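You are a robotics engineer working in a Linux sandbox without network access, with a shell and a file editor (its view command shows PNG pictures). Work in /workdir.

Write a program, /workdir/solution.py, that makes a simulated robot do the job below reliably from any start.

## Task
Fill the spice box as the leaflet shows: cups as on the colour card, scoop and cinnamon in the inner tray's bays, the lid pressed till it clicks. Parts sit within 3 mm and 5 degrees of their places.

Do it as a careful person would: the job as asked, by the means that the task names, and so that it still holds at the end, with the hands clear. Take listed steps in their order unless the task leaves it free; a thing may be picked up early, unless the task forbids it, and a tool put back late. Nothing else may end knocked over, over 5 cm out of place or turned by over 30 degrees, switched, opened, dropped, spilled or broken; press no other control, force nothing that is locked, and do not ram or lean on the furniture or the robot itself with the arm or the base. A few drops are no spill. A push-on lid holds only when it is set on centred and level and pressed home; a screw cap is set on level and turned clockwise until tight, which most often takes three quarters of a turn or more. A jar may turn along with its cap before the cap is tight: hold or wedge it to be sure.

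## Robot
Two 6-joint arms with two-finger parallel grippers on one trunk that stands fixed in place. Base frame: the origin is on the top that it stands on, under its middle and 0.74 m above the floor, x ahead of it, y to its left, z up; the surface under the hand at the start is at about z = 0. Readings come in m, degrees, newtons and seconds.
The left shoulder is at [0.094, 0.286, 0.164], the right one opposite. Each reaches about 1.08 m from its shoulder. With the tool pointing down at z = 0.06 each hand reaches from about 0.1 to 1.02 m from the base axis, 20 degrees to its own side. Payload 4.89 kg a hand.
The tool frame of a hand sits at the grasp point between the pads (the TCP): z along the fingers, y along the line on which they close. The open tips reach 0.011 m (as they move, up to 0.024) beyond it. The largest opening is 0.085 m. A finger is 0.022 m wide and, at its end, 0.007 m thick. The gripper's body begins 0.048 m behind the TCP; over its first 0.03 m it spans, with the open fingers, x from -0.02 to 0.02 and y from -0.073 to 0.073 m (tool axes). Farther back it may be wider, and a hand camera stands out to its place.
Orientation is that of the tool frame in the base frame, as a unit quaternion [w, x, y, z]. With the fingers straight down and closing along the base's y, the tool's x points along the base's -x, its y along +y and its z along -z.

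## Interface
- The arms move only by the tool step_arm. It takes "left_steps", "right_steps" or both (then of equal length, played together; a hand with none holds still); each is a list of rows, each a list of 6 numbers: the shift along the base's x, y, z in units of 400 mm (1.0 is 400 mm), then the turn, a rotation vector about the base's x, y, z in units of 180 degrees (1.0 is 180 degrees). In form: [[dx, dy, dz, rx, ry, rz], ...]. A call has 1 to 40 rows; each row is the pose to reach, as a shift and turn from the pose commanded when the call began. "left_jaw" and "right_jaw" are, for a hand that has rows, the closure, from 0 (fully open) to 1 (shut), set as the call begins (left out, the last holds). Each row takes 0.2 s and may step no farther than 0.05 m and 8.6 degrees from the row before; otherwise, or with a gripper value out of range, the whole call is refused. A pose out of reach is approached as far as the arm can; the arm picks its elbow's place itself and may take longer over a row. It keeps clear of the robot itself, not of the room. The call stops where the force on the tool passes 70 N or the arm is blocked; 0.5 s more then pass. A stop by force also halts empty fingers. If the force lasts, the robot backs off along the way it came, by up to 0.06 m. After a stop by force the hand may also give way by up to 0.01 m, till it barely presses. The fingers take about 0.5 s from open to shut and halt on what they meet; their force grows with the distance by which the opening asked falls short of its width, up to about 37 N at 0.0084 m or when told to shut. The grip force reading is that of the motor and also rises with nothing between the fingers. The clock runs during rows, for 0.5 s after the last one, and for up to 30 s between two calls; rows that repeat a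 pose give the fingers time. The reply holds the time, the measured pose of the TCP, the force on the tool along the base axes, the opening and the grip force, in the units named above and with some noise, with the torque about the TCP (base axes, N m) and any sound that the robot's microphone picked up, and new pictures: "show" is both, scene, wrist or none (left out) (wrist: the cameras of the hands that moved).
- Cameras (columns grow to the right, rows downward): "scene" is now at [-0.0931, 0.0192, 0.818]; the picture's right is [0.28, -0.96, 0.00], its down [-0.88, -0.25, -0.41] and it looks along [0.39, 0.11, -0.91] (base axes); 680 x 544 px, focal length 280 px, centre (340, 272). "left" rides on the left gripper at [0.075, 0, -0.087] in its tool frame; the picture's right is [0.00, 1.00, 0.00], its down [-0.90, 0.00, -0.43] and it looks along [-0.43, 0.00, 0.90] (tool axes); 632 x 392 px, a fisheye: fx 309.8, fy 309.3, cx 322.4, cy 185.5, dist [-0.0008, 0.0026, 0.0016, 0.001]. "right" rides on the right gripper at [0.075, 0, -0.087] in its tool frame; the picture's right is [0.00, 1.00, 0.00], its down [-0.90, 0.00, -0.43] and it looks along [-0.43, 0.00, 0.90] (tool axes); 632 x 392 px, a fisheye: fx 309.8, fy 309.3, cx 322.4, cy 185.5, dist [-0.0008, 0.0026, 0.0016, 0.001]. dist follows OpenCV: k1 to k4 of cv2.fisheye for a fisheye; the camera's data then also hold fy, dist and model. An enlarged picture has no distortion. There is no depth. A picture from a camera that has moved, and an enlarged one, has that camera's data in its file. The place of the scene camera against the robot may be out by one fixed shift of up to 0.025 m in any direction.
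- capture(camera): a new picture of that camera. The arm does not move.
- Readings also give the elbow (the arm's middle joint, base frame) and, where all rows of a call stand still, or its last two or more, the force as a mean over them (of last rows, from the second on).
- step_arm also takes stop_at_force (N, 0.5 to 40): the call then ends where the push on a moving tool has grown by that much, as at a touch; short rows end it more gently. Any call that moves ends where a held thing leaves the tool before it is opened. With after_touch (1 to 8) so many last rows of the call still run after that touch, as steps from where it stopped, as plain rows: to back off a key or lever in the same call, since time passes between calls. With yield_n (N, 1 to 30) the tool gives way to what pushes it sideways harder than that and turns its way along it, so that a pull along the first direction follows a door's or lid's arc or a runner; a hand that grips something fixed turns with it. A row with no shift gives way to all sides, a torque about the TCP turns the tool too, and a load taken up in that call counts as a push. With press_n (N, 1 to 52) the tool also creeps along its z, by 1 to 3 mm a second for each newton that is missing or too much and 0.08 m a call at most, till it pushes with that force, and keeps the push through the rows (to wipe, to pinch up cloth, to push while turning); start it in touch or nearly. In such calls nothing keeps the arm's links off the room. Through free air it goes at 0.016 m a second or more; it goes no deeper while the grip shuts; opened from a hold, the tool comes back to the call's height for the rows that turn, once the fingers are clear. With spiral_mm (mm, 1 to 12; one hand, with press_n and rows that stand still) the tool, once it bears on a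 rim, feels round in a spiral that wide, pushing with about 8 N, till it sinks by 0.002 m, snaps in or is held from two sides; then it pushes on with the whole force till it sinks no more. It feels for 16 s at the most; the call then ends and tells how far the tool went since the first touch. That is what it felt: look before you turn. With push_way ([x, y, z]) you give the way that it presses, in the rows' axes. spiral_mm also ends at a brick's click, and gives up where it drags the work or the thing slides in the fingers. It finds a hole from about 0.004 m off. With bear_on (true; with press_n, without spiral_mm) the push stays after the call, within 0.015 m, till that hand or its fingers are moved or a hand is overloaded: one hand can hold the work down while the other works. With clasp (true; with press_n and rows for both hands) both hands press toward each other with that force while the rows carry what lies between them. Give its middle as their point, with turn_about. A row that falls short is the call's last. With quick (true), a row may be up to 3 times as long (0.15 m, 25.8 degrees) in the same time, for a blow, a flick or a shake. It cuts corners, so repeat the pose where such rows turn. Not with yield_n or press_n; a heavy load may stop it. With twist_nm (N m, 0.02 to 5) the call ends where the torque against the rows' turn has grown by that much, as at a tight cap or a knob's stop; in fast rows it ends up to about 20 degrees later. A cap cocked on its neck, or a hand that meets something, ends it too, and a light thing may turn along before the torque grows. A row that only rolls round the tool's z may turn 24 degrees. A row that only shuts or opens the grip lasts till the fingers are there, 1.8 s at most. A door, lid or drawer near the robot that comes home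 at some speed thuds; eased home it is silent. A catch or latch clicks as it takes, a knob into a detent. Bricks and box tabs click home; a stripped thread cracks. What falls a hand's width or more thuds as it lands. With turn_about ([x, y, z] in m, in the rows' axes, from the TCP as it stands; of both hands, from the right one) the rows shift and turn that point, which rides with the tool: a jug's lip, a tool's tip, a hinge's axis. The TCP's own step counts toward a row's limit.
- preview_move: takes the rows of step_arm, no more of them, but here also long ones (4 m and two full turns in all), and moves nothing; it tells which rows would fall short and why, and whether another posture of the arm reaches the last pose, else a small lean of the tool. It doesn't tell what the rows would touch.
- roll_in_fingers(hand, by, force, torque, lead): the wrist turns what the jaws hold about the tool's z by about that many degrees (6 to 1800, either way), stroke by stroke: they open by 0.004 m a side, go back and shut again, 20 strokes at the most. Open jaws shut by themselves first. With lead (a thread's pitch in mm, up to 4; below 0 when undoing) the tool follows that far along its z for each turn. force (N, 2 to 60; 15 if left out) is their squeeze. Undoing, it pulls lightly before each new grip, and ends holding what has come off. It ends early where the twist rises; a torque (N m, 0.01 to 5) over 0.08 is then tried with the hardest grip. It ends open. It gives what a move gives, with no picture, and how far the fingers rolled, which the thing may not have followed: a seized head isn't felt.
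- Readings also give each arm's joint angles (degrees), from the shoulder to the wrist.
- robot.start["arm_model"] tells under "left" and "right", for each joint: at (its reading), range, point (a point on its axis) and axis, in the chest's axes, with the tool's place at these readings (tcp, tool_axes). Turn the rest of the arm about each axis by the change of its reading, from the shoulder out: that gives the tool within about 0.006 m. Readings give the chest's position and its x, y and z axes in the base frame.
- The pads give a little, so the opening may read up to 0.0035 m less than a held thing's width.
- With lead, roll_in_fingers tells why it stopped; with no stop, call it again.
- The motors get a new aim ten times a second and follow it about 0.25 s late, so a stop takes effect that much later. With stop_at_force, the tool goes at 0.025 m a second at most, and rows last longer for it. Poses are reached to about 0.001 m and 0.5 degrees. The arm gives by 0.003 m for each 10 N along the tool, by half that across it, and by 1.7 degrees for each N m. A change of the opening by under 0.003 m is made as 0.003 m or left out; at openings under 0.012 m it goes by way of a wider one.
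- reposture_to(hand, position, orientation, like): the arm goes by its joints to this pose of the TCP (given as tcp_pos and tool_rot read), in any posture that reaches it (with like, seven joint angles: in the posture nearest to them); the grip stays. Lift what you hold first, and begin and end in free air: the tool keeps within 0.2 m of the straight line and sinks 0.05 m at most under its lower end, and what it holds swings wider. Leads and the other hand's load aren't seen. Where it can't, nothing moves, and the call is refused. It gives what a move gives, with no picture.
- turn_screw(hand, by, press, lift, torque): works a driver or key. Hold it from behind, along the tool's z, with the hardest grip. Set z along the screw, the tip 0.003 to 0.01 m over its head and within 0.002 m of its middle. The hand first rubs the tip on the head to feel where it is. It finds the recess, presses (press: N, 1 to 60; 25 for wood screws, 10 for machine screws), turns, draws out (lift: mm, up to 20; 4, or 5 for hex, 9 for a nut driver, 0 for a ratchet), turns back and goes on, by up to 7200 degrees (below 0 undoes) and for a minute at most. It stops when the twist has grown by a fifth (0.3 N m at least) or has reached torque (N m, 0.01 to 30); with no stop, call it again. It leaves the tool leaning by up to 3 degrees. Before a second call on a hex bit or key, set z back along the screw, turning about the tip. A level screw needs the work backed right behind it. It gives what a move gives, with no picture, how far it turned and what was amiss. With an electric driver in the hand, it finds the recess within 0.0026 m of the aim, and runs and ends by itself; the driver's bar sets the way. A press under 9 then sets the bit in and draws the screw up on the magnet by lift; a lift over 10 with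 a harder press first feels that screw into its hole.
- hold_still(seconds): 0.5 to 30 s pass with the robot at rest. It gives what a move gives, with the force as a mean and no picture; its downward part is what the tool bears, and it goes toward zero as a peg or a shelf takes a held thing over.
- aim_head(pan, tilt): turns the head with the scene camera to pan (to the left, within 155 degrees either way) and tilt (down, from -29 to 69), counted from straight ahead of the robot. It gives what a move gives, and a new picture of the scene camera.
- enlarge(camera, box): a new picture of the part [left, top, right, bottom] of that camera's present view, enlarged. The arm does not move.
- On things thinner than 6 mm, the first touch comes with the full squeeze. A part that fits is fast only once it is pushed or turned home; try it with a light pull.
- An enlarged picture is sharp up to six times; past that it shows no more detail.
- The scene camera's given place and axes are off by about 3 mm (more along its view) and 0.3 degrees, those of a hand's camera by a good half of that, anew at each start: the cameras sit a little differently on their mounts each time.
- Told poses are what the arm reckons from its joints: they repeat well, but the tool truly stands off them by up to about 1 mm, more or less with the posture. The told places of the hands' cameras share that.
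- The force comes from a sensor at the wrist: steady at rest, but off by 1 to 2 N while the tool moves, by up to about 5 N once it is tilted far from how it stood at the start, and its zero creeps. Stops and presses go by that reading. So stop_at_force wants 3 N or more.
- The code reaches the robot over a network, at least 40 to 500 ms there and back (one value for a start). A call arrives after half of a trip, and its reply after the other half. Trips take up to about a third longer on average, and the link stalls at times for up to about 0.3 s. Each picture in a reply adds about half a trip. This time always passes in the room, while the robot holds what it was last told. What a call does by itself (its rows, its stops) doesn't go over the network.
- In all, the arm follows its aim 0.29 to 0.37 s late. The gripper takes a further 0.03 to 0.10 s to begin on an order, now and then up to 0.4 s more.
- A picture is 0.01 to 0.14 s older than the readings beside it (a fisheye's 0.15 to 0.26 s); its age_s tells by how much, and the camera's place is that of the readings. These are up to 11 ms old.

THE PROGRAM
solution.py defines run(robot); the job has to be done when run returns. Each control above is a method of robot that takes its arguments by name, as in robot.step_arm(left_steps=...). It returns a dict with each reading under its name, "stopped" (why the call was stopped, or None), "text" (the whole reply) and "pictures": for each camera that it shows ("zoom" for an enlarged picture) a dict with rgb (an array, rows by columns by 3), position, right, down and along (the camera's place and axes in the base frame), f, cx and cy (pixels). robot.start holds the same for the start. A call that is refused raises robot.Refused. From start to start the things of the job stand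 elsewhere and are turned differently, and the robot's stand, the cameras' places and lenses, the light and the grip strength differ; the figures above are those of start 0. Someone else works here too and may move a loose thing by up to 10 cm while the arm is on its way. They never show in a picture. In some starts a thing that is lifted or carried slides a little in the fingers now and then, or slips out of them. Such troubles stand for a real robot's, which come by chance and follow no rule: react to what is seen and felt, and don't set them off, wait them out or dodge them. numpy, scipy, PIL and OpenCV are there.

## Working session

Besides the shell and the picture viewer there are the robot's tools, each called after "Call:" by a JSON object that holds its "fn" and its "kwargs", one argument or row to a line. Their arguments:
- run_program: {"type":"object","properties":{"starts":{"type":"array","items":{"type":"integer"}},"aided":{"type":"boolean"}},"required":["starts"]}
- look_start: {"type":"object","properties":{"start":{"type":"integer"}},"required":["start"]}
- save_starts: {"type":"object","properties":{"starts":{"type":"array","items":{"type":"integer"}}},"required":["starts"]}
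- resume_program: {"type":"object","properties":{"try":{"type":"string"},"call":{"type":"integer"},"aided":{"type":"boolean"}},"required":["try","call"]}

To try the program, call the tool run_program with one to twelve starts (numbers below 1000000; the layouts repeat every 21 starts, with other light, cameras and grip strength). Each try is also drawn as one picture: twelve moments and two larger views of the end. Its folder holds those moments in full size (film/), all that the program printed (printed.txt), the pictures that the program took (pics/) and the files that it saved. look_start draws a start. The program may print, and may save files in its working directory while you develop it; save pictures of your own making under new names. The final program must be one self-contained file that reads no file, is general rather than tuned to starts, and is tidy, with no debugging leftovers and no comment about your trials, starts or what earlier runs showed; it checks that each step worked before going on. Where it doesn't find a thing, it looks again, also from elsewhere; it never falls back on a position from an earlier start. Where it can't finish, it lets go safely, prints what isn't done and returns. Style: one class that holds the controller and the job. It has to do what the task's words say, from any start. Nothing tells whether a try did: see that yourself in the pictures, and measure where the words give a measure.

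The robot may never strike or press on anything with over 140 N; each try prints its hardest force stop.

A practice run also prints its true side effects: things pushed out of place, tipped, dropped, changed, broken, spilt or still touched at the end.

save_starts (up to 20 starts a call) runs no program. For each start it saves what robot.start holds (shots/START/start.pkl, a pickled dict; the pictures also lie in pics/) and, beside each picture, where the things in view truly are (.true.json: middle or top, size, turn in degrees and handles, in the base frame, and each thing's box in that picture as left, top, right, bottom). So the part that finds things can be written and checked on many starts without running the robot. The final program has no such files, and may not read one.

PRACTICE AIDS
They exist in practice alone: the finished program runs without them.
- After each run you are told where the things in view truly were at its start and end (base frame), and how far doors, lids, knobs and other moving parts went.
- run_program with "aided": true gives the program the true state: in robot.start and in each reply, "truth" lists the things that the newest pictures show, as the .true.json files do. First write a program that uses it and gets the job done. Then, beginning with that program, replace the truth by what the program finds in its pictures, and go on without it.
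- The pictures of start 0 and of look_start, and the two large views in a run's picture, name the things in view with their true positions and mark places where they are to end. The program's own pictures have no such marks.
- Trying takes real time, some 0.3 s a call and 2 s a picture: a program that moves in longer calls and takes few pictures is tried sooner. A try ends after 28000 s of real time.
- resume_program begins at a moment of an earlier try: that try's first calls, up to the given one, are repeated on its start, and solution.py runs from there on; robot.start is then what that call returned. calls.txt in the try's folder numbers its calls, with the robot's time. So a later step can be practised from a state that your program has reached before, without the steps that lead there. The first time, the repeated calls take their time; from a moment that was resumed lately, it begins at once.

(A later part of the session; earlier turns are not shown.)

```bash
cd /workdir; python dev/recs.py '020*' | cut -c1-230; echo; sed -n '/PICK cardamom/,$p' runs/020_start11/log.txt | cut -c1-200
```

```text
85 cup placements, hand frame
seen-held-boxerr       mean [-0.7 -0.1] sd [0.7 0.8] max [2.1 2.2]
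boxerr                 mean [-0.1  0.2] sd [0.8 0.8] max [2.1 2.2]
seen                   mean [ -5.6  -0.7 -54.9] sd [29.3  4.1 19.1] max [220.6  26.6 141.9]
tilt held              mean [0.8] sd [0.6] max [2.]
down-held              mean [-0.   0.   3.2 -0.1] sd [ 0.4  0.5 15.9  0.3] max [ 1.4  2.1 86.7  2. ]
open-down              mean [ 0.  -0.  -0.  -0.7] sd [0.3 0.2 0.2 0.6] max [1.1 1.  1.  2. ]
track                  mean [0.1 0. ] sd [0.4 0.3] max [1. 1.]
final                  mean [-4.8 -0.6] sd [29.3  4.1] max [219.4  26.7]
020_start0 tray left 0.021 yaw -56 fin [-0.3 -0.2] seen [ -1.1  -0.6 -35.5] held [ -1.   -0.2 -36.    0. ] down [ -0.6  -0.2 -35.9   0. ] open [ -0.6  -0.2 -35.9   0. ] trk [ 0.  -0.1] box [-0.5 -0.3] F [0.5, 0.0, -0.7]
020_start0 cinnamon right 0.072 yaw -0 fin [-0.1 -0.7] seen [ -1.4   0.5 -22. ] held [ -0.3   0.1 -22.    0. ] down [ -0.7  -0.6 -22.1   0. ] open [ -0.7  -0.5 -22.    0. ] trk [-0.2 -0. ] box [0.3 0.2] F [-0.7, -0.2, 0.1]
020_start0 scoop right 0.012 yaw 90 fin [-1.8 -3.9] seen [  5.4   3.2 -30.5] held [  4.1  -0.3 -30.8   0. ] down [  4.2   0.2 -30.7   0. ] open [  4.2   0.2 -30.6   0. ] trk [ 0.2 -0.3] box [ 0.2 -0.6] F [-1.1, -0.2, 1.0]
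020_start0 scoop right 0.012 yaw 90 fin [-1.6 -3.6] seen [  7.2   3.9 -30.5] held [  5.4   0.  -30.2   0. ] down [  5.8   0.5 -30.2   0. ] open [  5.8   0.5 -31.2   0. ] trk [ 0.6 -0.2] box [ 0.3 -0.4] F [-0.5, -0.1, -0.2]
020_start0 scoop right 0.012 yaw 84 fin [-0.8 -0.8] seen [  3.6  -1.3 -76.2] held [  5.8   0.5 -31.2   0. ] down [  5.5  -0.1 -30.3   0. ] open [  5.5  -0.1 -31.3   0. ] trk [-0.4 -0. ] box [-0.  -0.4] F [-0.7, -0.3, 0.0]
020_start0 lid right 0.028 yaw 45 fin [ 0.7 -0.7] seen [ -0.7   1.  -44.9] held [  0.2   0.1 -45.    0. ] down [ -0.1  -0.1 -45.4   0. ] open [ -0.1  -0.1 -45.4   0. ] trk [-0.3  0.5] box [ 0.4 -0.2] F [-1.5, 0.2, -0.3]
020_start1 salt left 0.03 yaw -60 fin [0.  2.2] seen [  0.7  -2.1 -51. ] held [  0.4   0.3 -51.3   1. ] down [  0.7   0.  -51.    0. ] open [  0.7   0.  -50.9   0. ] trk [0.3 0.3] box [-0.2 -0.3] F [-0.7, -0.5, 0.8]
020_start1 tray right 0.021 yaw 113 fin [1.3 0.5] seen [  0.1   0.4 -34.9] held [ -0.1   0.6 -35.9   0. ] down [  0.3  -0.1 -35.4   0. ] open [  0.3  -0.  -35.4   0. ] trk [ 0.5 -0.1] box [0.2 0.2] F [0.2, 0.2, -1.2]
020_start1 cinnamon right 0.072 yaw -0 fin [-0.3 -0.6] seen [ -1.4  -0.2 -23.1] held [ -1.   -0.9 -23.7   0. ] down [ -0.8  -0.2 -23.3   0. ] open [ -0.8  -0.2 -23.3   0. ] trk [-0.6  0. ] box [0.7 0.1] F [0.1, 0.4, -0.4]
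020_start1 scoop right 0.012 yaw 87 fin [-1.6 -1.2] seen [-421.6 -342.9 -121.8] held [  4.4  -0.6 -31.8   0. ] down [  4.   -0.2 -31.2   0. ] open [  4.1  -0.1 -31.2   0. ] trk [-0.  -0.2] box [ 0.5 -0.7] F [0.3, 0.4, 0.3]
020_start1 lid right 0.028 yaw 45 fin [-0.  -1.4] seen [ -0.5   0.6 -45.1] held [ -0.4  -0.7 -45.1   0. ] down [ -1.   -0.6 -45.2   0. ] open [ -1.   -0.6 -45.2   0. ] trk [-0.2  0. ] box [ 0.7 -0.3] F [0.1, 0.0, -1.3]
020_start10 turmeric left 0.03 yaw -180 fin [-1.1  1.9] seen [ -1.4   0.1 -50.5] held [  0.4  -0.5 -50.3   0. ] down [  0.8   0.3 -50.7   0. ] open [  0.8   0.3 -50.6   0. ] trk [-0.3  0.7] box [-1.9  1.1] F [-0.3, 0.3, 1.3]
020_start10 cumin left 0.03 yaw -60 fin [-116.9  -26. ] seen [-117.7  -25.8 -141.8] held [-118.   -25.9 -141.8    0. ] down [-117.   -26.6  -55.6    0. ] open [-117.   -26.6  -55.6    0. ] trk [-0.1  0.1] box [ 1.  -0.2] F [-0.2, 
020_start10 cumin left 0.03 yaw -60 fin [-114.5  -26.7] seen [-115.4  -26.6 -141.7] held [-115.3  -26.8 -141.7    0. ] down [-114.7  -24.6  -55.9    0. ] open [-114.5  -25.7  -55.9    0. ] trk [-0.1 -0.5] box [ 0.9 -0.3] F [-0.5, 
020_start10 coriander left 0.03 yaw -120 fin [-219.4   -3.5] seen [-220.6   -4.7 -141.9] held [-219.5   -5.2 -141.9    0. ] down [-219.6   -4.5  -55.2    0. ] open [-219.6   -4.5  -55.2    0. ] trk [ 0.1 -0.3] box [-0.   1.4] F [-
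020_start10 coriander left 0.03 yaw -120 fin [2.  0.6] seen [ -0.4   0.8 -50.7] held [  0.8   0.2 -51.3   1. ] down [  1.3   0.  -50.9   1. ] open [  1.3   0.  -50.9   0. ] trk [0.3 0. ] box [0.1 1.4] F [-0.3, 0.0, 0.2]
020_start10 tray right 0.021 yaw 58 fin [-0.1  0.1] seen [ -0.6  -0.9 -36.1] held [ -0.3   0.3 -36.5   0. ] down [ -0.2   0.3 -36.3   0. ] open [ -0.1   0.3 -36.2   0. ] trk [-0.4 -0.1] box [ 0.  -1.1] F [0.4, -0.4, 0.0]
020_start10 cinnamon right 0.072 yaw 180 fin [-1.  -0.6] seen [ -2.9   0.7 -24.2] held [ -1.8   0.3 -24.3   0. ] down [ -2.3   0.3 -24.2   0. ] open [ -2.3   0.3 -24.2   0. ] trk [-0.3 -0.4] box [-1.1  0.6] F [0.7, -0.1, 0.5]
020_start10 scoop left 0.012 yaw -90 fin [-0.2  0.1] seen [ -4.9   0.3 -30.9] held [ -5.4  -0.3 -30.6   0. ] down [ -5.5  -0.6 -31.    0. ] open [ -5.5  -0.6 -31.    0. ] trk [0.5 0.1] box [0.6 1. ] F [0.1, 0.2, 1.0]
020_start10 lid left 0.028 yaw -60 fin [ 0.9 -0.5] seen [ -0.    0.2 -44.3] held [ -0.7  -0.  -43.9   0. ] down [ -0.8  -0.6 -44.6   0. ] open [ -0.7  -0.5 -44.6   0. ] trk [ 0.1 -0.4] box [1.5 0.7] F [0.0, 0.3, 0.5]
020_start13 tray right 0.021 yaw 69 fin [ 1.3 -0.3] seen [ -0.6   1.4 -35.3] held [ -0.9  -0.  -36.2   0. ] down [  0.2   0.1 -35.6   0. ] open [  0.2   0.1 -35.5   0. ] trk [-0.3 -0.4] box [0.8 1.1] F [-0.4, 0.4, 0.2]
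020_start13 cinnamon right 0.072 yaw 0 fin [ 0.7 -0.4] seen [ -0.5   1.2 -23.2] held [  0.5   0.4 -22.9   1. ] down [  0.7   0.3 -23.2   0. ] open [  0.7   0.3 -23.1   0. ] trk [ 0.4 -0.8] box [-0.5  1. ] F [-0.5, 0.1, 1.6]
020_start13 scoop right 0.012 yaw -65 fin [-1.1 -0.5] seen [-351.4 -236.9 -120.5] held [  6.    0.1 -30.5   0. ] down [  5.7   0.4 -30.7   0. ] open [  5.6   0.4 -30.6   0. ] trk [0.5 0. ] box [-1.2  0.1] F [-0.6, 0.3, 0.3]
020_start13 scoop right 0.012 yaw 89 fin [-0.1  0.8] seen [  6.5   2.4 -75.7] held [  5.3  -0.3 -30.7   0. ] down [  4.6   0.5 -31.7   0. ] open [  4.6   0.5 -31.7   0. ] trk [0.1 0. ] box [1.2 0.4] F [-0.3, 0.0, -0.2]
020_start13 scoop right 0.012 yaw 89 fin [ 1.  -0.2] seen [  4.8   2.  -76.7] held [  5.2   0.5 -31.7   0. ] down [  5.2   0.3 -31.7   0. ] open [  5.1   0.3 -31.7   0. ] trk [ 0.3 -0.3] box [1.2 0.4] F [-0.9, 0.3, 0.4]
020_start13 lid right 0.028 yaw 45 fin [0. 0.] seen [ -0.5   1.4 -45.3] held [ -0.4   0.6 -45.8   0. ] down [ -0.3   0.6 -45.8   0. ] open [ -0.3   0.6 -45.7   0. ] trk [-0.7 -0.2] box [0.5 1.1] F [-1.2, 0.6, 0.1]
020_start14 mustard left 0.03 yaw -0 fin [ 2.1 -2. ] seen [ -0.1   1.1 -50.6] held [  0.9  -0.5 -51.3   2. ] down [  0.7  -0.8 -50.9   2. ] open [  1.7  -0.8 -50.9   0. ] trk [ 0.3 -0.3] box [-0.1  0.2] F [0.3, -0.3, 0.9]
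020_start14 tray left 0.021 yaw -57 fin [ 0.6 -0.8] seen [ -0.    1.  -35.6] held [  1.4   0.9 -36.3   0. ] down [  0.8   0.9 -36.3   1. ] open [  0.8   0.9 -36.3   0. ] trk [ 0.  -0.4] box [-0.  -0.1] F [0.3, -0.3, -0.7]
020_start14 cinnamon right 0.072 yaw 0 fin [0.7 0.4] seen [ -1.7   0.7 -22.8] held [ -1.9   0.  -23.1   0. ] down [ -1.2   0.4 -22.9   0. ] open [ -1.2   0.4 -22.9   0. ] trk [0.4 0.3] box [0.3 0.2] F [0.4, 1.2, -0.8]
020_start14 scoop right 0.012 yaw -12 fin [ 2.3 -0.2] seen [-376.   -23.2 -121.1] held [  4.5  -0.3 -31.1   0. ] down [  4.   -0.3 -31.1   0. ] open [  3.   -0.5 -31.1   0. ] trk [0.9 0.3] box [0.5 0.2] F [-0.1, 0.1, -1.3]
020_start14 lid right 0.028 yaw 30 fin [0. 0.] seen [ -0.4   0.2 -45.2] held [ -1.3  -0.5 -45.2   0. ] down [ -0.6  -0.6 -45.5   0. ] open [ -0.6  -0.6 -45.4   0. ] trk [-0.4  0.9] box [ 0.6 -0.1] F [0.9, 0.4, -1.5]
020_start15 tray left 0.021 yaw -53 fin [0.3 0.5] seen [  2.    1.1 -35.3] held [  1.1   0.2 -35.9   0. ] down [  1.8   0.1 -35.6   0. ] open [  1.8   0.1 -35.5   0. ] trk [-0.5  0.1] box [1.3 1.7] F [0.6, -0.1, 0.5]
020_start15 cinnamon right 0.072 yaw -0 fin [2.5 0.1] seen [ -0.7   0.2 -21.7] held [ -0.9   0.3 -22.2   0. ] down [ -0.4   0.  -21.9   0. ] open [ -0.3   0.1 -21.6   0. ] trk [0.3 0.1] box [2.1 0.2] F [0.1, -1.0, 1.3]
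020_start15 scoop right 0.012 yaw 44 fin [ 0.5 -2.9] seen [-308.7  114.5 -121.2] held [  3.3  -0.2 -31.2   0. ] down [  3.6  -0.5 -30.9   0. ] open [  2.7  -0.5 -30.9   0. ] trk [0.2 0.1] box [ 1.6 -1.2] F [-0.1, -1.3, -0.1]
020_start15 lid right 0.028 yaw 45 fin [ 0.7 -0.7] seen [  0.1  -1.1 -44.7] held [ -0.9  -0.9 -45.1   0. ] down [ -0.8  -0.7 -45.2   0. ] open [ -0.8  -0.7 -45.1   0. ] trk [-0.   0.5] box [ 1.7 -1.6] F [0.7, -0.9, 0.0]
020_start16 salt left 0.03 yaw -60 fin [ 3.  -0.9] seen [ -0.9   0.8 -50.8] held [  0.3  -0.5 -51.    1. ] down [  1.2  -0.7 -50.8   1. ] open [  1.2  -0.7 -50.8   0. ] trk [ 0.7 -0.1] box [0.2 1. ] F [-0.4, 0.0, -0.1]
020_start16 salt left 0.03 yaw -60 fin [ 2.4 -0.3] seen [ -1.3   0.5 -50.5] held [  0.1  -0.8 -50.7   1. ] down [  0.5  -0.4 -50.1   1. ] open [  0.5  -0.4 -50.1   0. ] trk [ 0.1 -0.2] box [0.4 1. ] F [-0.6, -0.2, 1.4]
020_start16 tray right 0.021 yaw 5 fin [ 1.6 -1.1] seen [ -1.3   1.1 -35.8] held [ -0.6   0.5 -36.9   0. ] down [ -0.2  -0.4 -35.6   0. ] open [ -0.2  -0.4 -35.6   0. ] trk [ 0. -0.] box [0.9 0.3] F [0.4, -0.2, 1.7]
020_start16 cinnamon right 0.072 yaw 1 fin [ 0.9 -0.8] seen [ -5.4   1.3 -25.5] held [ -5.    0.1 -25.9   0. ] down [ -5.4   0.6 -25.5   0. ] open [ -5.4   0.6 -25.5   0. ] trk [ 0.2 -0.2] box [1.  0.4] F [-0.1, 0.5, 0.6]
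020_start16 scoop right 0.012 yaw -90 fin [-0.4  0.7] seen [-12.9   0.4 -33.3] held [-11.2   0.1 -33.5   0. ] down [-12.   -0.3 -33.7   0. ] open [-12.   -0.3 -33.7   0. ] trk [-0.1  0. ] box [-0.4  1.3] F [-0.7, -0.4, 1.2]
020_start16 lid right 0.028 yaw 30 fin [-0.5 -0.9] seen [  0.1   0.6 -45.2] held [ -1.1  -0.4 -45.4   0. ] down [ -0.8  -0.4 -45.9   0. ] open [ -0.9  -0.3 -45.8   0. ] trk [0.1 0.1] box [ 1.2 -0.5] F [0.0, 0.1, -0.5]
020_start5 salt left 0.03 yaw -60 fin [2.1 0.9] seen [ -0.2  -1.  -50.3] held [ -0.3  -0.5 -51.2   0. ] down [  0.3   0.2 -50.5   0. ] open [  0.3   0.2 -50.5   0. ] trk [0.2 0.4] box [ 1.1 -0.3] F [0.0, -0.6, 0.3]
020_start5 coriander left 0.03 yaw -120 fin [1.4 2. ] seen [  0.1  -0.4 -50.8] held [  0.2  -0.5 -51.2   1. ] down [  0.2  -0.7 -50.8   1. ] open [  1.   -0.1 -50.8   0. ] trk [0.3 0.1] box [0.3 1.2] F [-0.6, -0.5, 0.0]
020_start5 tray left 0.021 yaw -61 fin [1.  0.1] seen [ -0.2  -0.7 -35.2] held [ -0.8  -0.  -35.1   0. ] down [ -0.2  -0.4 -35.5   0. ] open [ -0.2  -0.4 -35.5   0. ] trk [0.3 0.2] box [ 1.1 -0.1] F [-0.1, 0.0, 0.0]
020_start5 cinnamon left 0.072 yaw -180 fin [-0.4  1.3] seen [ -5.4  -0.1 -26.4] held [ -5.6  -0.4 -25.9   0. ] down [ -6.4  -0.6 -26.3   0. ] open [ -5.6   0.3 -25.4   0. ] trk [ 0. -0.] box [-0.8  1.2] F [0.2, 1.0, 1.0]
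020_start5 scoop right 0.012 yaw 39 fin [ 1.  -1.6] seen [-372.    18.5 -123. ] held [  1.1  -0.2 -33.    0. ] down [  1.2   0.5 -32.4   0. ] open [  1.2   0.5 -32.4   0. ] trk [ 0.4 -0.4] box [ 0.6 -0.9] F [0.0, -0.3, 0.4]
020_start5 lid right 0.028 yaw 45 fin [0. 0.] seen [ -0.1  -0.5 -45.3] held [ -0.3  -0.  -45.6   0. ] down [ -0.4  -0.3 -45.8   0. ] open [ -0.4  -0.3 -45.8   0. ] trk [-0.2  0.5] box [ 0.6 -0.8] F [0.0, -1.2, -0.7]
020_start7 tray left 0.021 yaw -64 fin [0.1 0.6] seen [  0.4  -0.4 -35.4] held [  1.6  -0.1 -35.9   0. ] down [  1.3   0.1 -35.7   0. ] open [  1.3   0.1 -35.7   0. ] trk [-0.2 -0.2] box [-0.2  0.6] F [0.9, -0.6, -1.0]
020_start7 cinnamon left 0.072 yaw 1 fin [-0.1 -0.8] seen [ -1.3   0.4 -22.1] held [ -1.6  -0.2 -22.2   1. ] down [ -1.7   0.5 -22.3   1. ] open [ -1.7   0.5 -22.2   0. ] trk [ 0.  -0.5] box [0.8 0.2] F [0.7, -0.4, 0.4]
020_start7 scoop right 0.012 yaw 145 fin [-2.8 -0.8] seen [-275.1   -7.7 -120.3] held [  4.8  -0.  -30.3   0. ] down [  5.   -0.1 -30.1   0. ] open [  5.   -0.1 -30.1   0. ] trk [-0.4 -0.4] box [-0.8 -0.9] F [0.1, -0.3, 0.8]
020_start7 lid right 0.028 yaw 45 fin [ 0.7 -0.7] seen [  0.1   0.5 -44.8] held [  0.8   0.4 -44.8   0. ] down [  0.3  -0.3 -45.1   0. ] open [  0.3  -0.3 -45.1   0. ] trk [-0.2  0.6] box [ 0.7 -0.5] F [-0.4, -1.5, 0.0]
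020_start8 chilli left 0.03 yaw -120 fin [2.  0.3] seen [ -0.1   0.5 -50.6] held [  0.    0.7 -50.8   1. ] down [ -0.4  -0.2 -51.    1. ] open [  0.3   0.2 -51.    0. ] trk [-0.1  0.2] box [1.4 0.6] F [0.6, -0.3, 0.2]
020_start8 tray right 0.021 yaw -2 fin [0.5 0.1] seen [ -0.2  -0.7 -35.4] held [ -0.1  -0.4 -35.4   0. ] down [  0.6  -0.2 -35.2   0. ] open [  0.6  -0.2 -35.2   0. ] trk [0.1 0.3] box [ 0.1 -0.8] F [0.0, -0.4, 1.5]
020_start8 cinnamon right 0.072 yaw -0 fin [ 1.  -0.2] seen [ -1.   -0.8 -22.4] held [  0.3   0.3 -22.4   0. ] down [  0.6   0.1 -22.5   0. ] open [ -0.1   0.3 -22.2   0. ] trk [ 0.3 -0. ] box [ 0.5 -0.9] F [0.3, -0.1, 4.0]
020_start8 scoop right 0.012 yaw -90 fin [-0.6  0.1] seen [-15.9  -0.1 -32.8] held [-16.6   0.  -33.1   0. ] down [-16.4  -0.3 -33.5   0. ] open [-16.4  -0.3 -33.4   0. ] trk [-0.3  0.2] box [0.8 0.3] F [0.9, -0.1, 1.5]
020_start8 lid right 0.028 yaw 45 fin [-0.7 -0.7] seen [  0.   -0.5 -44.6] held [  0.3   0.1 -44.3   0. ] down [ -0.1  -0.1 -45.    0. ] open [ -0.1  -0.1 -44.9   0. ] trk [-0.3 -0.2] box [-0.3 -0.9] F [1.3, 1.0, 1.3]
020_start9 tray right 0.021 yaw 149 fin [-0.5 -0.6] seen [ -3.9  -0.4 -37.3] held [ -5.3   0.2 -39.7   0. ] down [ -5.9   0.1 -40.1   0. ] open [ -5.9   0.1 -40.    0. ] trk [-0.1 -0.3] box [ 1.3 -0.6] F [-0.1, 0.2, 0.6]
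020_start9 cinnamon right 0.072 yaw 0 fin [0.5 0.6] seen [ -0.1   0.2 -21.7] held [  0.8  -0.2 -22.1   0. ] down [  1.   -0.2 -21.9   0. ] open [  1.   -0.2 -21.9   0. ] trk [0.1 0.3] box [-0.6  1. ] F [-0.7, 0.1, 2.0]
final+0.0 seen         mean [-3.5 -0.3] sd [26.9  3. ] max [219.4  26. ]
final+0.3 seen         mean [-4.8 -0.4] sd [35.   3.8] max [285.6  33.8]
final+0.5 seen         mean [-5.7 -0.5] sd [40.4  4.3] max [329.7  38.9]
final+0.7 seen         mean [-6.6 -0.5] sd [45.8  4.9] max [373.8  44.1]
final+1.0 seen         mean [-7.9 -0.7] sd [53.8  5.8] max [440.   51.8]

  87  135.2 PICK cardamom left w 0.03 [0.4778 0.3886 0.0506 -30 0]
  90  141.9   fit #30 pick cardamom [0.4788 0.3925 0.0003 -0 -0] q 0.98 d(1.0 3.9 0.3 0.0 -0.0 0.0) err(-2.2 0.5 0.3)
  95  149.8   fit #31 check_load cardamom [0.4787 0.3928 0.0005 0 -0] q 1.00 d(-0.1 0.3 0.5 0.0 -0.0 -0.0) err(-1.3 -0.2 0.5)
  95  149.8   picked True w 0.0312 dz 0.1
  95  149.8   to [0.3264 0.0490 0.0546 -60 0] 
  99  158.0   fit #32 check_load cardamom [0.3268 0.0481 0.0903 -30 -0] q 0.98 d(-0.2 -0.7 0.4 0.2 -0.0 -0.0) err(-1.2 0.1 0.3)
  99  158.0   fit #32 place box [0.2967 0.1006 0.0008 0 0] q 0.87 d(-0.2 0.5 0.8 0.0 0.0 -0.0) err(-1.3 0.6 0.8)
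 102  166.2   let go [0.3270 0.0505 0.0549 -60 -0] F [-0.5, 0.2, 0.2] w 0.0312
 104  170.3   rel seen [  0.4  -1.1 -50.7] held [  1.1  -0.1 -50.6   1. ] down [  1.3  -0.7 -50.9   1. ] open [  1.3  -0.7 -50.9   0. ] track [0.  0.1 0.2]
 109  173.8   fit #34 inspect box [0.2968 0.1001 0.0001 0 -0] q 1.00 d(0.1 -0.5 0.1 -0.0 -0.0 0.0) err(-1.2 0.1 0.1)
 109  173.8   fit #34 inspect cardamom [0.3258 0.0495 0.0043 -30 -0] q 0.81 d(-0.6 0.5 0.3 0.0 -0.0 -0.0) err(-1.2 0.5 0.3)
 109  173.8   inspect salt(1.1 -0.9) card(-0.6 0.5)
 111  173.8 PICK chilli left w 0.03 [0.3751 0.3963 0.0506 -105 0]
 114  180.4   fit #35 pick chilli [0.3792 0.3991 0.0001 -0 0] q 0.95 d(4.1 2.9 0.1 -0.0 0.0 -0.0) err(-0.8 1.1 0.1)
 119  188.2   fit #36 check_load chilli [0.3787 0.3993 0.0006 -0 0] q 0.98 d(-0.6 0.2 0.6 -0.0 0.0 -0.0) err(-1.3 0.3 0.6)
 119  188.2   picked True w 0.0305 dz 0.7
 119  188.2   to [0.2673 0.0490 0.0546 -120 0] 
 121  190.3   JUMP cardamom cup [0.327, 0.049, 0.023] 140.0 -> [0.333, 0.048, 0.023] 146.0 tilt 0
 123  196.2   fit #37 check_load chilli [0.2654 0.0476 0.0894 -15 -0] q 0.18 d(-1.8 -1.9 0.0 0.0 -0.0 0.0) err(-5.6 1.6 85.4)
 123  196.2 SET ASIDE
 129  208.5   let go [0.1803 -0.0004 0.0514 -120 1] F [-0.4, 0.3, 0.7] w 0.03
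 131  212.6   rel seen [-445.9  -28.1 -141.5] held [ -86.1   55.3 -137.5    0. ] down [-85.5  55.3 -47.4   0. ] open [-85.5  55.3 -47.4   0. ] track [0.  0.2 0.1]
 131  212.6   PLACE FAILED
 137  219.1   fit #39 inspect cardamom [0.3319 0.0486 0.0042 -30 -0] q 0.84 d(5.9 -0.6 0.2 0.0 -0.0 -0.0) err(-1.1 0.6 0.2)
 137  219.1   inspect salt(1.1 -0.7) card(5.3 -0.1)
 137  219.1 LOCATE chilli
 142  224.0   fit #41 find chilli [0.2699 0.0464 0.0042 -0 -0] q 0.76 d(0.1 0.2 0.2 -0.0 -0.0 0.0) err(-1.1 0.4 0.2)
```

```bash
cd /workdir; sed -n '/PICK scoop/,$p' runs/020_start9/log.txt | cut -c1-190 | head -50; grep -c . runs/020_*/log.txt; grep -n "JUMP\|SET ASIDE\|LOCATE\|picked False\|SHORT\|REFUSED\|HEARD" runs/020_*/log.txt | grep -v "start9\|snap\|SHORT.*0.1700" | cut -c10-190
```

```text
 373  545.6 PICK scoop right w 0.012 [0.2772 -0.4594 0.0327 -84 15]
 376  553.4   fit #93 pick scoop [0.2780 -0.4597 0.0003 96 0] q 0.91 d(0.8 -0.8 0.3 -0.4 0.0 -0.0) err(-0.0 0.3 0.3 -0.3deg)
 381  561.2   fit #94 check_load scoop [0.2780 -0.4588 0.0002 96 -0] q 0.53 d(-0.0 0.9 0.2 0.6 -0.0 0.0) err(-0.0 1.2 0.2 0.2deg)
 381  561.2   picked True w 0.012 dz -0.5
 381  561.2   to [0.1835 0.0135 0.0777 90 15] 
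 385  570.3   fit #95 check_load scoop [0.1777 0.0098 0.0906 -91 -0] q 0.24 d(-5.4 -3.1 -0.0 -0.9 0.0 0.0) err(-5.3 -2.2 0.6 -0.9deg)
 385  570.3 SET ASIDE
 390  580.5   let go [0.0996 -0.0794 0.0325 90 15] F [-0.6, 0.5, 0.0] w 0.012
 392  584.6   rel seen [-380.  -177.9 -122.3] held [ -1.1  -0.5 -32.3   0. ] down [ -0.6  -0.4 -32.5   0. ] open [ -0.6  -0.3 -32.4   0. ] track [0.1 0.3 0.3]
 392  584.6   PLACE FAILED
 397  588.1   inspect tray(0.1 -0.0 0.3d) cinn(0.5 0.1 0.4d)
 397  588.1 LOCATE scoop
 402  592.5   fit #99 find scoop [0.0995 -0.0794 0.0001 270 0] q 1.00 d(0.1 0.3 0.1 0.4 0.0 0.0) err(-0.5 0.6 0.1 0.2deg)
 404  592.5 PICK scoop right w 0.012 [0.0995 -0.0844 0.0307 90 0]
 407  599.2   fit #100 pick scoop [0.0996 -0.0791 -0.0000 270 -0] q 0.94 d(0.1 0.3 -0.0 -0.2 -0.0 -0.0) err(-0.4 0.9 -0.0 -0.1deg)
 412  607.0   fit #101 check_load scoop [0.0988 -0.0776 0.0001 -89 -0] q 0.48 d(-0.7 1.4 0.1 0.6 -0.0 0.0) err(-1.2 2.4 0.1 0.6deg)
 412  607.0   picked True w 0.012 dz 0.4
 412  607.0   to [0.1834 0.0077 0.0757 90 0] 
 416  612.7   fit #102 check_load scoop [0.1782 0.0160 0.0902 -90 -0] q 0.20 d(-5.4 2.7 0.0 -0.5 -0.0 0.0) err(-5.8 4.0 0.2 -1.1deg)
 416  612.7 SET ASIDE
 421  623.0   let go [0.1000 -0.0851 0.0312 91 0] F [-0.2, 0.1, 1.7] w 0.012
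 423  627.1   rel seen [   6.3    0.2 -121.1] held [  4.4  -0.2 -31.1   0. ] down [  4.1  -0.  -31.2   0. ] open [  4.1  -0.  -31.2   0. ] track [0.1 0.1 0.1]
 423  627.1   PLACE FAILED
 428  630.8   inspect tray(0.1 -0.0 0.3d) cinn(0.6 0.1 0.4d)
 428  630.8 LOCATE scoop
 433  635.2   fit #106 find scoop [0.0997 -0.0801 0.0001 271 0] q 1.00 d(0.2 0.4 0.1 0.4 0.0 -0.0) err(-0.3 0.9 0.1 -0.4deg)
 435  635.2 PICK scoop right w 0.012 [0.0997 -0.0851 0.0307 91 0]
 438  641.9   fit #107 pick scoop [0.0999 -0.0796 -0.0000 271 -0] q 1.00 d(0.2 0.5 -0.0 -0.0 -0.0 0.0) err(-0.1 1.4 -0.0 -0.5deg)
 443  649.6   fit #108 check_load scoop [0.0992 -0.0789 0.0001 -88 -0] q 0.44 d(-0.6 0.7 0.1 1.1 -0.0 0.0) err(-0.8 2.1 0.1 1.7deg)
 443  649.6   picked True w 0.012 dz -0.3
 443  649.6   to [0.1832 0.0080 0.0757 90 0] 
 447  655.3   fit #109 check_load scoop [0.1791 0.0086 0.0903 -92 -0] q 0.24 d(-4.4 -4.4 -0.0 -2.1 -0.0 -0.0) err(-4.9 -3.4 0.3 -2.0deg)
 447  655.3 SET ASIDE
 452  665.6   let go [0.0999 -0.0852 0.0308 90 0] F [0.2, -0.4, 1.0] w 0.012
 454  669.7   rel seen [   5.8    0.5 -120.8] held [  4.4  -0.6 -30.8   0. ] down [  4.2  -0.1 -30.8   0. ] open [  4.2  -0.1 -30.7   0. ] track [-0.4  0.1  0.4]
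 454  669.7   PLACE FAILED
 460  675.3   inspect tray(0.2 -0.0 0.3d) cinn(0.6 0.1 0.3d)
 460  675.3 LOCATE scoop
 465  679.7   fit #113 find scoop [0.0995 -0.0805 0.0001 270 0] q 1.00 d(0.2 0.4 0.1 0.5 0.0 0.0) err(-0.5 0.5 0.1 0.1deg)
 467  679.7 PICK scoop right w 0.012 [0.0995 -0.0855 0.0307 90 0]
 470  686.4   fit #114 pick scoop [0.1000 -0.0798 -0.0000 270 -0] q 0.98 d(0.4 0.7 -0.0 -0.1 -0.0 0.0) err(-0.0 1.2 -0.0 0.0deg)
 475  694.1   fit #115 check_load scoop [0.0997 -0.0793 0.0000 -89 -0] q 0.48 d(-0.3 0.4 0.0 0.8 -0.0 0.0) err(-0.3 1.7 0.0 0.9deg)
 475  694.1   picked True w 0.012 dz 0.0
 475  694.1   to [0.1835 0.0079 0.0757 90 0] 
 479  699.8   fit #116 check_load scoop [0.1793 0.0090 0.0899 -93 0] q 0.28 d(-3.8 -4.3 -0.0 -3.1 -0.0 -0.0) err(-4.7 -3.0 -0.1 -2.5deg)
 479  699.8 SET ASIDE
 485  711.3   let go [0.1003 -0.0841 0.0313 90 0] F [-0.6, 0.1, 1.0] w 0.012
 487  715.4   rel seen [   4.5    0.7 -120.8] held [  2.3  -0.3 -30.8   0. ] down [  2.1  -0.7 -30.3   0. ] open [  2.1   0.3 -31.2   0. ] track [0.  0.1 0.6]
 487  715.4   PLACE FAILED
 492  719.1   inspect tray(0.1 0.0 0.3d) cinn(0.6 0.1 0.4d)
runs/020_start0/log.txt:215
runs/020_start1/log.txt:226
runs/020_start10/log.txt:236
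runs/020_start11/log.txt:54
runs/020_start13/log.txt:186
runs/020_start14/log.txt:193
runs/020_start15/log.txt:190
runs/020_start16/log.txt:191
runs/020_start5/log.txt:173
runs/020_start7/log.txt:171
runs/020_start8/log.txt:180
runs/020_start9/log.txt:267
start0/log.txt:135: 337  468.2   picked False w 0.0851 dz 7.2
start0/log.txt:138: 343  474.3 LOCATE cinnamon
start0/log.txt:184: 451  617.5   picked False w 0.0228 dz 64.5
start1/log.txt:168: 401  538.7 SET ASIDE
start1/log.txt:177: 434  589.1 LOCATE tray
start10/log.txt:91: 225  301.1 LOCATE cumin
start10/log.txt:100: 249  323.8 SET ASIDE
start10/log.txt:105: 262  341.6 LOCATE cumin
start10/log.txt:118: 291  375.1 LOCATE cumin
start10/log.txt:143: 349  444.6 LOCATE coriander
start10/log.txt:205: 493  627.4 SET ASIDE
start10/log.txt:211: 505  644.2 LOCATE scoop
start11/log.txt:45: 121  190.3   JUMP cardamom cup [0.327, 0.049, 0.023] 140.0 -> [0.333, 0.048, 0.023] 146.0 tilt 0
start11/log.txt:47: 123  196.2 SET ASIDE
start11/log.txt:53: 137  219.1 LOCATE chilli
start13/log.txt:17:  62   76.0   JUMP salt cup [0.116, 0.096, 0.019] -130.0 -> [0.113, 0.038, 0.019] -131.0 tilt 0
start13/log.txt:18:  63   79.4   JUMP salt cup [0.113, 0.038, 0.019] -131.0 -> [0.113, 0.032, 0.019] -131.0 tilt 0
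start13/log.txt:20:  64   80.6   picked False w 0.008 dz 24.1
start13/log.txt:22:  70   86.0 LOCATE salt
start14/log.txt:154: 382  538.2   picked False w 0.0847 dz 4.6
start14/log.txt:156: 388  545.2 LOCATE scoop
start16/log.txt:139: 354  536.8   picked False w 0.0852 dz 4.3
start16/log.txt:141: 360  544.8 LOCATE cinnamon
start16/log.txt:148: 378  563.5   picked False w 0.0852 dz 3.7
start16/log.txt:150: 384  571.5 LOCATE cinnamon
start5/log.txt:143: 330  517.0   JUMP spice scoop [0.246, -0.389, 0.007] -149.0 -> [0.241, -0.324, 0.007] -141.0 tilt 0
start5/log.txt:146: 336  530.2   picked False w 0.0228 dz 106.7
start5/log.txt:148: 342  536.8 LOCATE scoop
start7/log.txt:133: 337  502.5   JUMP cinnamon bundle [0.175, -0.064, 0.009] 122.0 -> [0.171, -0.058, 0.009] 121.0 tilt 0
```

```bash
cd /workdir; sed -n '/PICK cumin/,/PICK mustard/p' runs/020_start10/log.txt | cut -c1-170
```

```text
 178  237.8 PICK cumin left w 0.054 [0.0878 0.2072 0.0318 -75 10]
 181  242.6   fit #50 pick cumin [0.0854 0.2107 0.0007 0 -0] q 0.85 d(-2.0 2.1 0.7 -0.0 -0.0 -0.0) err(0.4 -0.3 0.7)
 186  249.7   fit #51 check_load cumin [0.0854 0.2113 0.0005 0 0] q 0.97 d(0.0 0.6 0.5 0.0 -0.0 -0.0) err(0.4 0.3 0.5)
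 186  249.7   picked True w 0.0551 dz 0.6
 186  249.7   to [0.0804 0.1586 0.0318 -75 10] spot
 190  254.4   fit #52 check_load cumin [0.0796 0.1600 0.0903 0 -0] q 0.93 d(-0.1 -0.3 0.5 0.0 -0.0 -0.0) err(0.6 -0.0 0.3)
 193  262.0   let go [0.0810 0.1575 0.0324 -75 10] F [0.5, 0.4, 0.5] w 0.0551
 195  266.0   rel seen [ -2.3   0.1 -32.4] held [ -2.5  -0.5 -32.2   0. ] down [ -2.7  -0.3 -32.4   0. ] open [ -2.7  -0.3 -32.3   0. ] track [ 0.5 -0.2 -0. ]
 201  270.6   inspect salt(1.8 -0.8) card(-0.0 -0.2) chil(-0.5 -1.0) turm(0.1 -0.9)
 203  270.6 PICK cumin left w 0.03 [0.0800 0.1600 0.0506 -60 0]
 206  275.0   fit #55 pick cumin [0.0803 0.1602 0.0001 0 -0] q 1.00 d(0.3 0.2 0.1 -0.0 -0.0 0.0) err(0.3 0.2 0.1)
 211  281.7   fit #56 check_load cumin [0.0802 0.1598 0.0005 0 -0] q 0.90 d(-0.0 -0.5 0.5 -0.0 -0.0 -0.0) err(0.2 -0.2 0.5)
 211  281.7   picked True w 0.03 dz 1.5
 211  281.7   to [0.1614 0.0711 0.0546 -60 0] 
 215  287.0   fit #57 check_load cumin [0.1679 0.0720 0.0898 0 -0] q 0.30 d(6.4 1.3 0.1 -0.0 -0.0 -0.0) err(87.9 -88.0 89.8)
 215  287.0   fit #57 place box [0.1903 0.0201 0.0007 -0 -0] q 0.83 d(-0.6 0.0 0.7 -0.0 -0.0 0.0) err(0.3 -0.9 0.7)
 218  294.4   let go [0.1609 0.0714 0.0556 -60 0] F [-0.2, 0.5, 1.5] w 0.0297
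 220  298.2   rel seen [-117.7  -25.8 -141.8] held [-118.   -25.9 -141.8    0. ] down [-117.   -26.6  -55.6    0. ] open [-117.   -26.6  -55.6    0. ] track [ 0.1  0.1 -0
 225  301.1   fit #59 inspect box [0.1909 0.0199 0.0002 -0 0] q 0.99 d(0.6 -0.2 0.2 -0.0 0.0 -0.0) err(0.9 -1.1 0.2)
 225  301.1   fit #59 inspect cumin [0.1644 0.0657 0.0040 0 -0] q 0.20 d(3.0 -5.3 -0.0 0.0 -0.0 -0.0) err(84.4 -94.3 4.0)
 225  301.1 LOCATE cumin
 230  304.2   fit #61 find cumin [0.0819 0.1590 0.0006 -0 0] q 0.91 d(0.1 -0.1 0.6 -0.0 0.0 0.0) err(1.9 -1.0 0.6)
 235  307.4   inspect salt(1.8 -0.8) card(-0.0 -0.2) chil(-0.5 -1.1) turm(-0.0 -1.0)
 237  307.4 PICK cumin left w 0.03 [0.0819 0.1590 0.0506 -60 0]
 240  311.7   fit #64 pick cumin [0.0803 0.1599 0.0001 -0 -0] q 1.00 d(-1.6 0.9 0.1 0.0 -0.0 0.0) err(0.3 -0.1 0.1)
 245  318.5   fit #65 check_load cumin [0.0807 0.1596 0.0005 -0 -0] q 0.88 d(0.4 -0.4 0.5 -0.2 -0.0 -0.0) err(-0.3 0.6 0.5)
 245  318.5   picked True w 0.0304 dz 1.5
 245  318.5   to [0.1614 0.0710 0.0546 -60 0] 
 249  323.8   fit #66 check_load cumin [0.1650 0.0696 0.0902 -0 -0] q 0.24 d(3.3 -0.9 0.0 0.0 -0.0 -0.0) err(84.0 -89.4 90.2)
 249  323.8 SET ASIDE
 254  333.3   let go [0.1396 0.1595 0.0517 -60 0] F [-0.3, 0.2, 1.1] w 0.03
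 256  337.1   rel seen [ -28.9  -51.4 -142.3] held [ -28.3  -51.5 -142.3    0. ] down [-29.1 -50.9 -51.7   0. ] open [-29.1 -50.9 -51.7   0. ] track [-0.5 -0.1 -0.4]
 256  337.1   PLACE FAILED
 262  341.6   inspect salt(1.8 -0.8) card(0.0 -0.2) chil(-0.5 -1.1) turm(-0.1 -1.0)
 262  341.6 LOCATE cumin
 267  345.1   fit #70 find cumin [0.0815 0.1589 0.0002 0 0] q 0.88 d(0.1 -0.0 0.2 0.0 0.0 -0.0) err(0.5 -0.1 0.2)
 269  345.1 PICK cumin left w 0.03 [0.0815 0.1589 0.0506 -60 0]
 272  349.1   fit #71 pick cumin [0.0806 0.1597 0.0001 0 -0] q 1.00 d(-0.8 0.8 0.1 0.0 -0.0 0.0) err(-0.4 0.7 0.1)
 277  355.8   fit #72 check_load cumin [0.0811 0.1582 0.0005 -0 -0] q 0.92 d(0.5 -1.6 0.5 -0.0 -0.0 -0.0) err(0.1 0.2 0.5)
 277  355.8   picked True w 0.0304 dz 1.0
 277  355.8   to [0.1616 0.0708 0.0546 -60 0] 
 281  361.1   fit #73 check_load cumin [0.1674 0.0715 0.0902 -0 -0] q 0.35 d(5.4 0.4 0.1 -0.0 -0.0 -0.0) err(86.4 -86.5 90.2)
 281  361.1   fit #73 place box [0.1902 0.0201 0.0007 -0 -0] q 0.85 d(-0.9 0.4 0.7 -0.0 -0.0 0.0) err(0.2 -0.9 0.7)
 284  368.4   let go [0.1601 0.0713 0.0559 -60 0] F [-0.5, 0.7, 0.2] w 0.03
 286  372.2   rel seen [-115.4  -26.6 -141.7] held [-115.3  -26.8 -141.7    0. ] down [-114.7  -24.6  -55.9    0. ] open [-114.5  -25.7  -55.9    0. ] track [-0.5 -0.1  0
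 291  375.1   fit #75 inspect box [0.1909 0.0200 0.0003 -0 0] q 0.99 d(0.8 -0.1 0.3 0.0 0.0 -0.0) err(0.9 -1.0 0.3)
 291  375.1   fit #75 inspect cumin [0.1640 0.0659 0.0039 0 -0] q 0.22 d(2.5 -5.2 -0.1 0.0 -0.0 -0.0) err(83.0 -92.1 3.9)
 291  375.1 LOCATE cumin
 296  378.2   fit #77 find cumin [0.0825 0.1576 0.0006 -0 0] q 0.90 d(0.0 -0.1 0.6 -0.0 0.0 0.0) err(1.5 -0.4 0.6)
 301  381.4   inspect salt(1.8 -0.8) card(-0.0 -0.3) chil(-0.5 -1.1) turm(-0.1 -1.0)
 303  381.4 PICK cumin left w 0.03 [0.0825 0.1576 0.0506 -60 0]
 306  385.9   fit #80 pick cumin [0.0809 0.1585 0.0002 -0 -0] q 0.98 d(-1.6 0.9 0.2 -0.0 -0.0 -0.0) err(-0.1 0.5 0.2)
 311  392.6   fit #81 check_load cumin [0.0808 0.1578 0.0005 -0 -0] q 0.83 d(0.0 -0.6 0.5 -0.0 -0.0 -0.0) err(-0.2 -0.2 0.5)
 311  392.6   picked True w 0.0304 dz 0.3
 311  392.6   to [0.1614 0.0711 0.0546 -60 0] 
 315  398.0   fit #82 check_load cumin [0.1616 0.0709 0.0900 -0 -0] q 0.81 d(-0.1 -0.1 0.6 -0.0 -0.0 -0.0) err(-0.4 -0.1 1.0)
 315  398.0   fit #82 place box [0.1903 0.0203 0.0008 -0 0] q 0.87 d(-0.6 0.2 0.8 -0.0 0.0 0.0) err(0.3 -0.7 0.8)
 318  405.4   let go [0.1614 0.0721 0.0551 -60 -0] F [0.1, 0.0, 1.3] w 0.0304
 320  409.4   rel seen [  0.4  -0.3 -50.9] held [  0.5   0.1 -51.3   1. ] down [  0.4   0.5 -51.1   1. ] open [  0.4   0.5 -51.    0. ] track [0.5 0.3 0.2]
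 325  412.2   fit #84 inspect box [0.1909 0.0200 0.0002 -0 0] q 0.99 d(0.6 -0.2 0.2 0.0 0.0 -0.0) err(0.9 -1.0 0.2)
 325  412.2   fit #84 inspect cumin [0.1628 0.0709 0.0045 0 0] q 0.74 d(1.4 -0.3 0.5 0.0 0.0 0.0) err(0.8 -1.1 0.5)
 325  412.2   inspect salt(1.8 -0.8) card(-0.0 -0.2) chil(-0.5 -1.0) turm(-0.0 -1.0) cumi(1.4 -0.3)
 327  412.2 PICK coriander left w 0.03 [0.3232 0.2630 0.0506 -120 0]
 330  417.1   fit #85 pick coriander [0.3239 0.2649 0.0001 0 0] q 1.00 d(0.6 1.9 0.1 0.0 0.0 0.0) err(0.9 -0.1 0.1)
 335  423.9   fit #86 check_load coriander [0.3259 0.2647 0.0002 0 0] q 0.81 d(2.0 -0.2 0.2 0.0 0.0 -0.0) err(1.9 0.7 0.2)
 335  423.9   picked True w 0.0304 dz 0.9
 335  423.9   to [0.2204 0.0711 0.0546 -120 0] 
 339  429.8   fit #87 check_load coriander [0.2213 0.0663 0.0903 -0 -0] q 0.32 d(0.9 -5.2 -0.1 0.1 -0.0 0.0) err(-103.7 -197.7 90.3)
 339  429.8   fit #87 place box [0.1913 0.0203 0.0004 -0 -0] q 0.97 d(0.3 0.3 0.4 0.0 -0.0 -0.0) err(1.3 -0.7 0.4)
 342  437.2   let go [0.2195 0.0714 0.0552 -120 -0] F [-0.2, 0.0, 0.7] w 0.03
 344  441.0   rel seen [-220.6   -4.7 -141.9] held [-219.5   -5.2 -141.9    0. ] down [-219.6   -4.5  -55.2    0. ] open [-219.6   -4.5  -55.2    0. ] track [-0.3  0.1 -0
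 349  444.6   fit #89 inspect coriander [0.2161 0.0664 0.0041 -0 -0] q 0.24 d(-4.4 -4.6 0.1 0.0 -0.0 0.0) err(-108.9 -197.6 4.1)
 349  444.6 LOCATE coriander
 354  447.8   fit #91 find coriander [0.3263 0.2632 0.0008 0 -0] q 1.00 d(-0.3 -0.0 0.8 0.0 -0.0 0.0) err(1.3 -0.8 0.8)
 359  450.9   inspect salt(1.8 -0.7) card(-0.1 -0.3) chil(-0.6 -1.0) turm(-0.1 -1.0) cumi(1.4 -0.3)
 361  450.9 PICK coriander left w 0.03 [0.3263 0.2632 0.0506 -120 0]
 364  455.7   fit #94 pick coriander [0.3258 0.2650 0.0003 0 0] q 0.98 d(-0.5 1.8 0.3 0.0 0.0 0.0) err(0.8 1.0 0.3)
 369  462.4   fit #95 check_load coriander [0.3264 0.2648 0.0003 0 0] q 0.75 d(0.6 -0.2 0.3 0.0 0.0 -0.0) err(1.4 0.8 0.3)
 369  462.4   picked True w 0.03 dz 0.1
 369  462.4   to [0.2205 0.0710 0.0546 -120 0] 
 373  468.4   fit #96 check_load coriander [0.2201 0.0708 0.0900 0 0] q 0.73 d(-0.3 0.1 0.4 -0.0 0.0 -0.0) err(1.1 0.8 1.0)
 373  468.4   fit #96 place box [0.1911 0.0202 0.0003 -0 -0] q 0.98 d(0.1 0.3 0.3 0.0 -0.0 -0.0) err(1.1 -0.8 0.3)
 376  475.7   let go [0.2196 0.0711 0.0549 -120 -0] F [-0.3, 0.0, 0.2] w 0.03
 378  479.7   rel seen [ -0.4   0.8 -50.7] held [  0.8   0.2 -51.3   1. ] down [  1.3   0.  -50.9   1. ] open [  1.3   0.  -50.9   0. ] track [-0.1 -0.3  0.2]
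 383  483.4   fit #98 inspect coriander [0.2207 0.0699 0.0041 0 -0] q 0.86 d(0.0 -1.4 0.1 -0.0 -0.0 0.0) err(1.7 -0.1 0.1)
 383  483.4   inspect salt(1.8 -0.7) card(-0.0 -0.3) chil(-0.6 -1.1) turm(-0.0 -1.1) cumi(1.4 -0.3) cori(0.0 -1.4)
 385  483.4 PICK mustard left w 0.03 [0.3835 0.0603 0.0506 -15 0]
```

```bash
cd /workdir; grep -h "picked True" -B4 runs/020_*/log.txt | grep -A4 "w 0.03 " | grep "picked True" | awk '{print $6}' | sort | uniq -c; for r in runs/020_*; do echo $r $(grep "picked True w 0.03" $r/log.txt | awk '{print $6"/"$8}'); done
```

```text
      5 0.0299
     10 0.03
     40 0.0304
      6 0.0305
      5 0.0307
     22 0.0308
      1 0.0312
runs/020_start0 0.0304/0.3 0.0304/0.6 0.0304/-0.6 0.0304/-0.1 0.0304/-0.2 0.0304/0.3 0.0308/-0.3
runs/020_start1 0.0308/0.4 0.0308/0.4 0.03/0.2 0.0305/0.2 0.0305/-0.1 0.0308/0.2 0.0305/-0.2 0.0305/-0.4 0.0308/0.0 0.0305/0.0
runs/020_start10 0.0304/-0.3 0.0304/0.4 0.03/0.1 0.0304/-0.1 0.03/1.5 0.0304/1.5 0.0304/1.0 0.0304/0.3 0.0304/0.9 0.03/0.1 0.0307/-0.1
runs/020_start11 0.0307/-0.5 0.0312/0.1 0.0305/0.7
runs/020_start13 0.0308/-0.2 0.0308/0.2 0.0304/-0.8 0.0308/-0.4 0.0308/0.0 0.0308/0.2 0.0304/1.1
runs/020_start14 0.0304/-0.3 0.0304/0.5 0.0304/-0.3 0.0304/-0.1 0.0304/0.0 0.0304/0.1
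runs/020_start15 0.0308/-0.3 0.0308/-0.1 0.0304/0.2 0.0304/0.7 0.0308/-0.2 0.0304/-0.6 0.0308/0.2
runs/020_start16 0.0304/0.2 0.03/-0.1 0.03/0.8 0.0304/0.3 0.0304/0.5 0.03/-0.2 0.0304/0.1 0.0304/0.0
runs/020_start5 0.0307/-0.3 0.0304/0.1 0.0307/-0.5 0.0304/0.2 0.0307/-0.1 0.0304/0.2 0.0304/-0.7
runs/020_start7 0.0308/0.5 0.0308/0.5 0.0304/0.1 0.0304/-0.1 0.0308/-0.2 0.0304/-0.4
runs/020_start8 0.0308/0.1 0.0308/0.0 0.0308/0.1 0.0308/0.7 0.0308/-0.2
runs/020_start9 0.0304/-0.1 0.03/0.0 0.0304/-0.1 0.03/0.1 0.03/-0.1 0.0304/-0.1 0.0304/0.5
```

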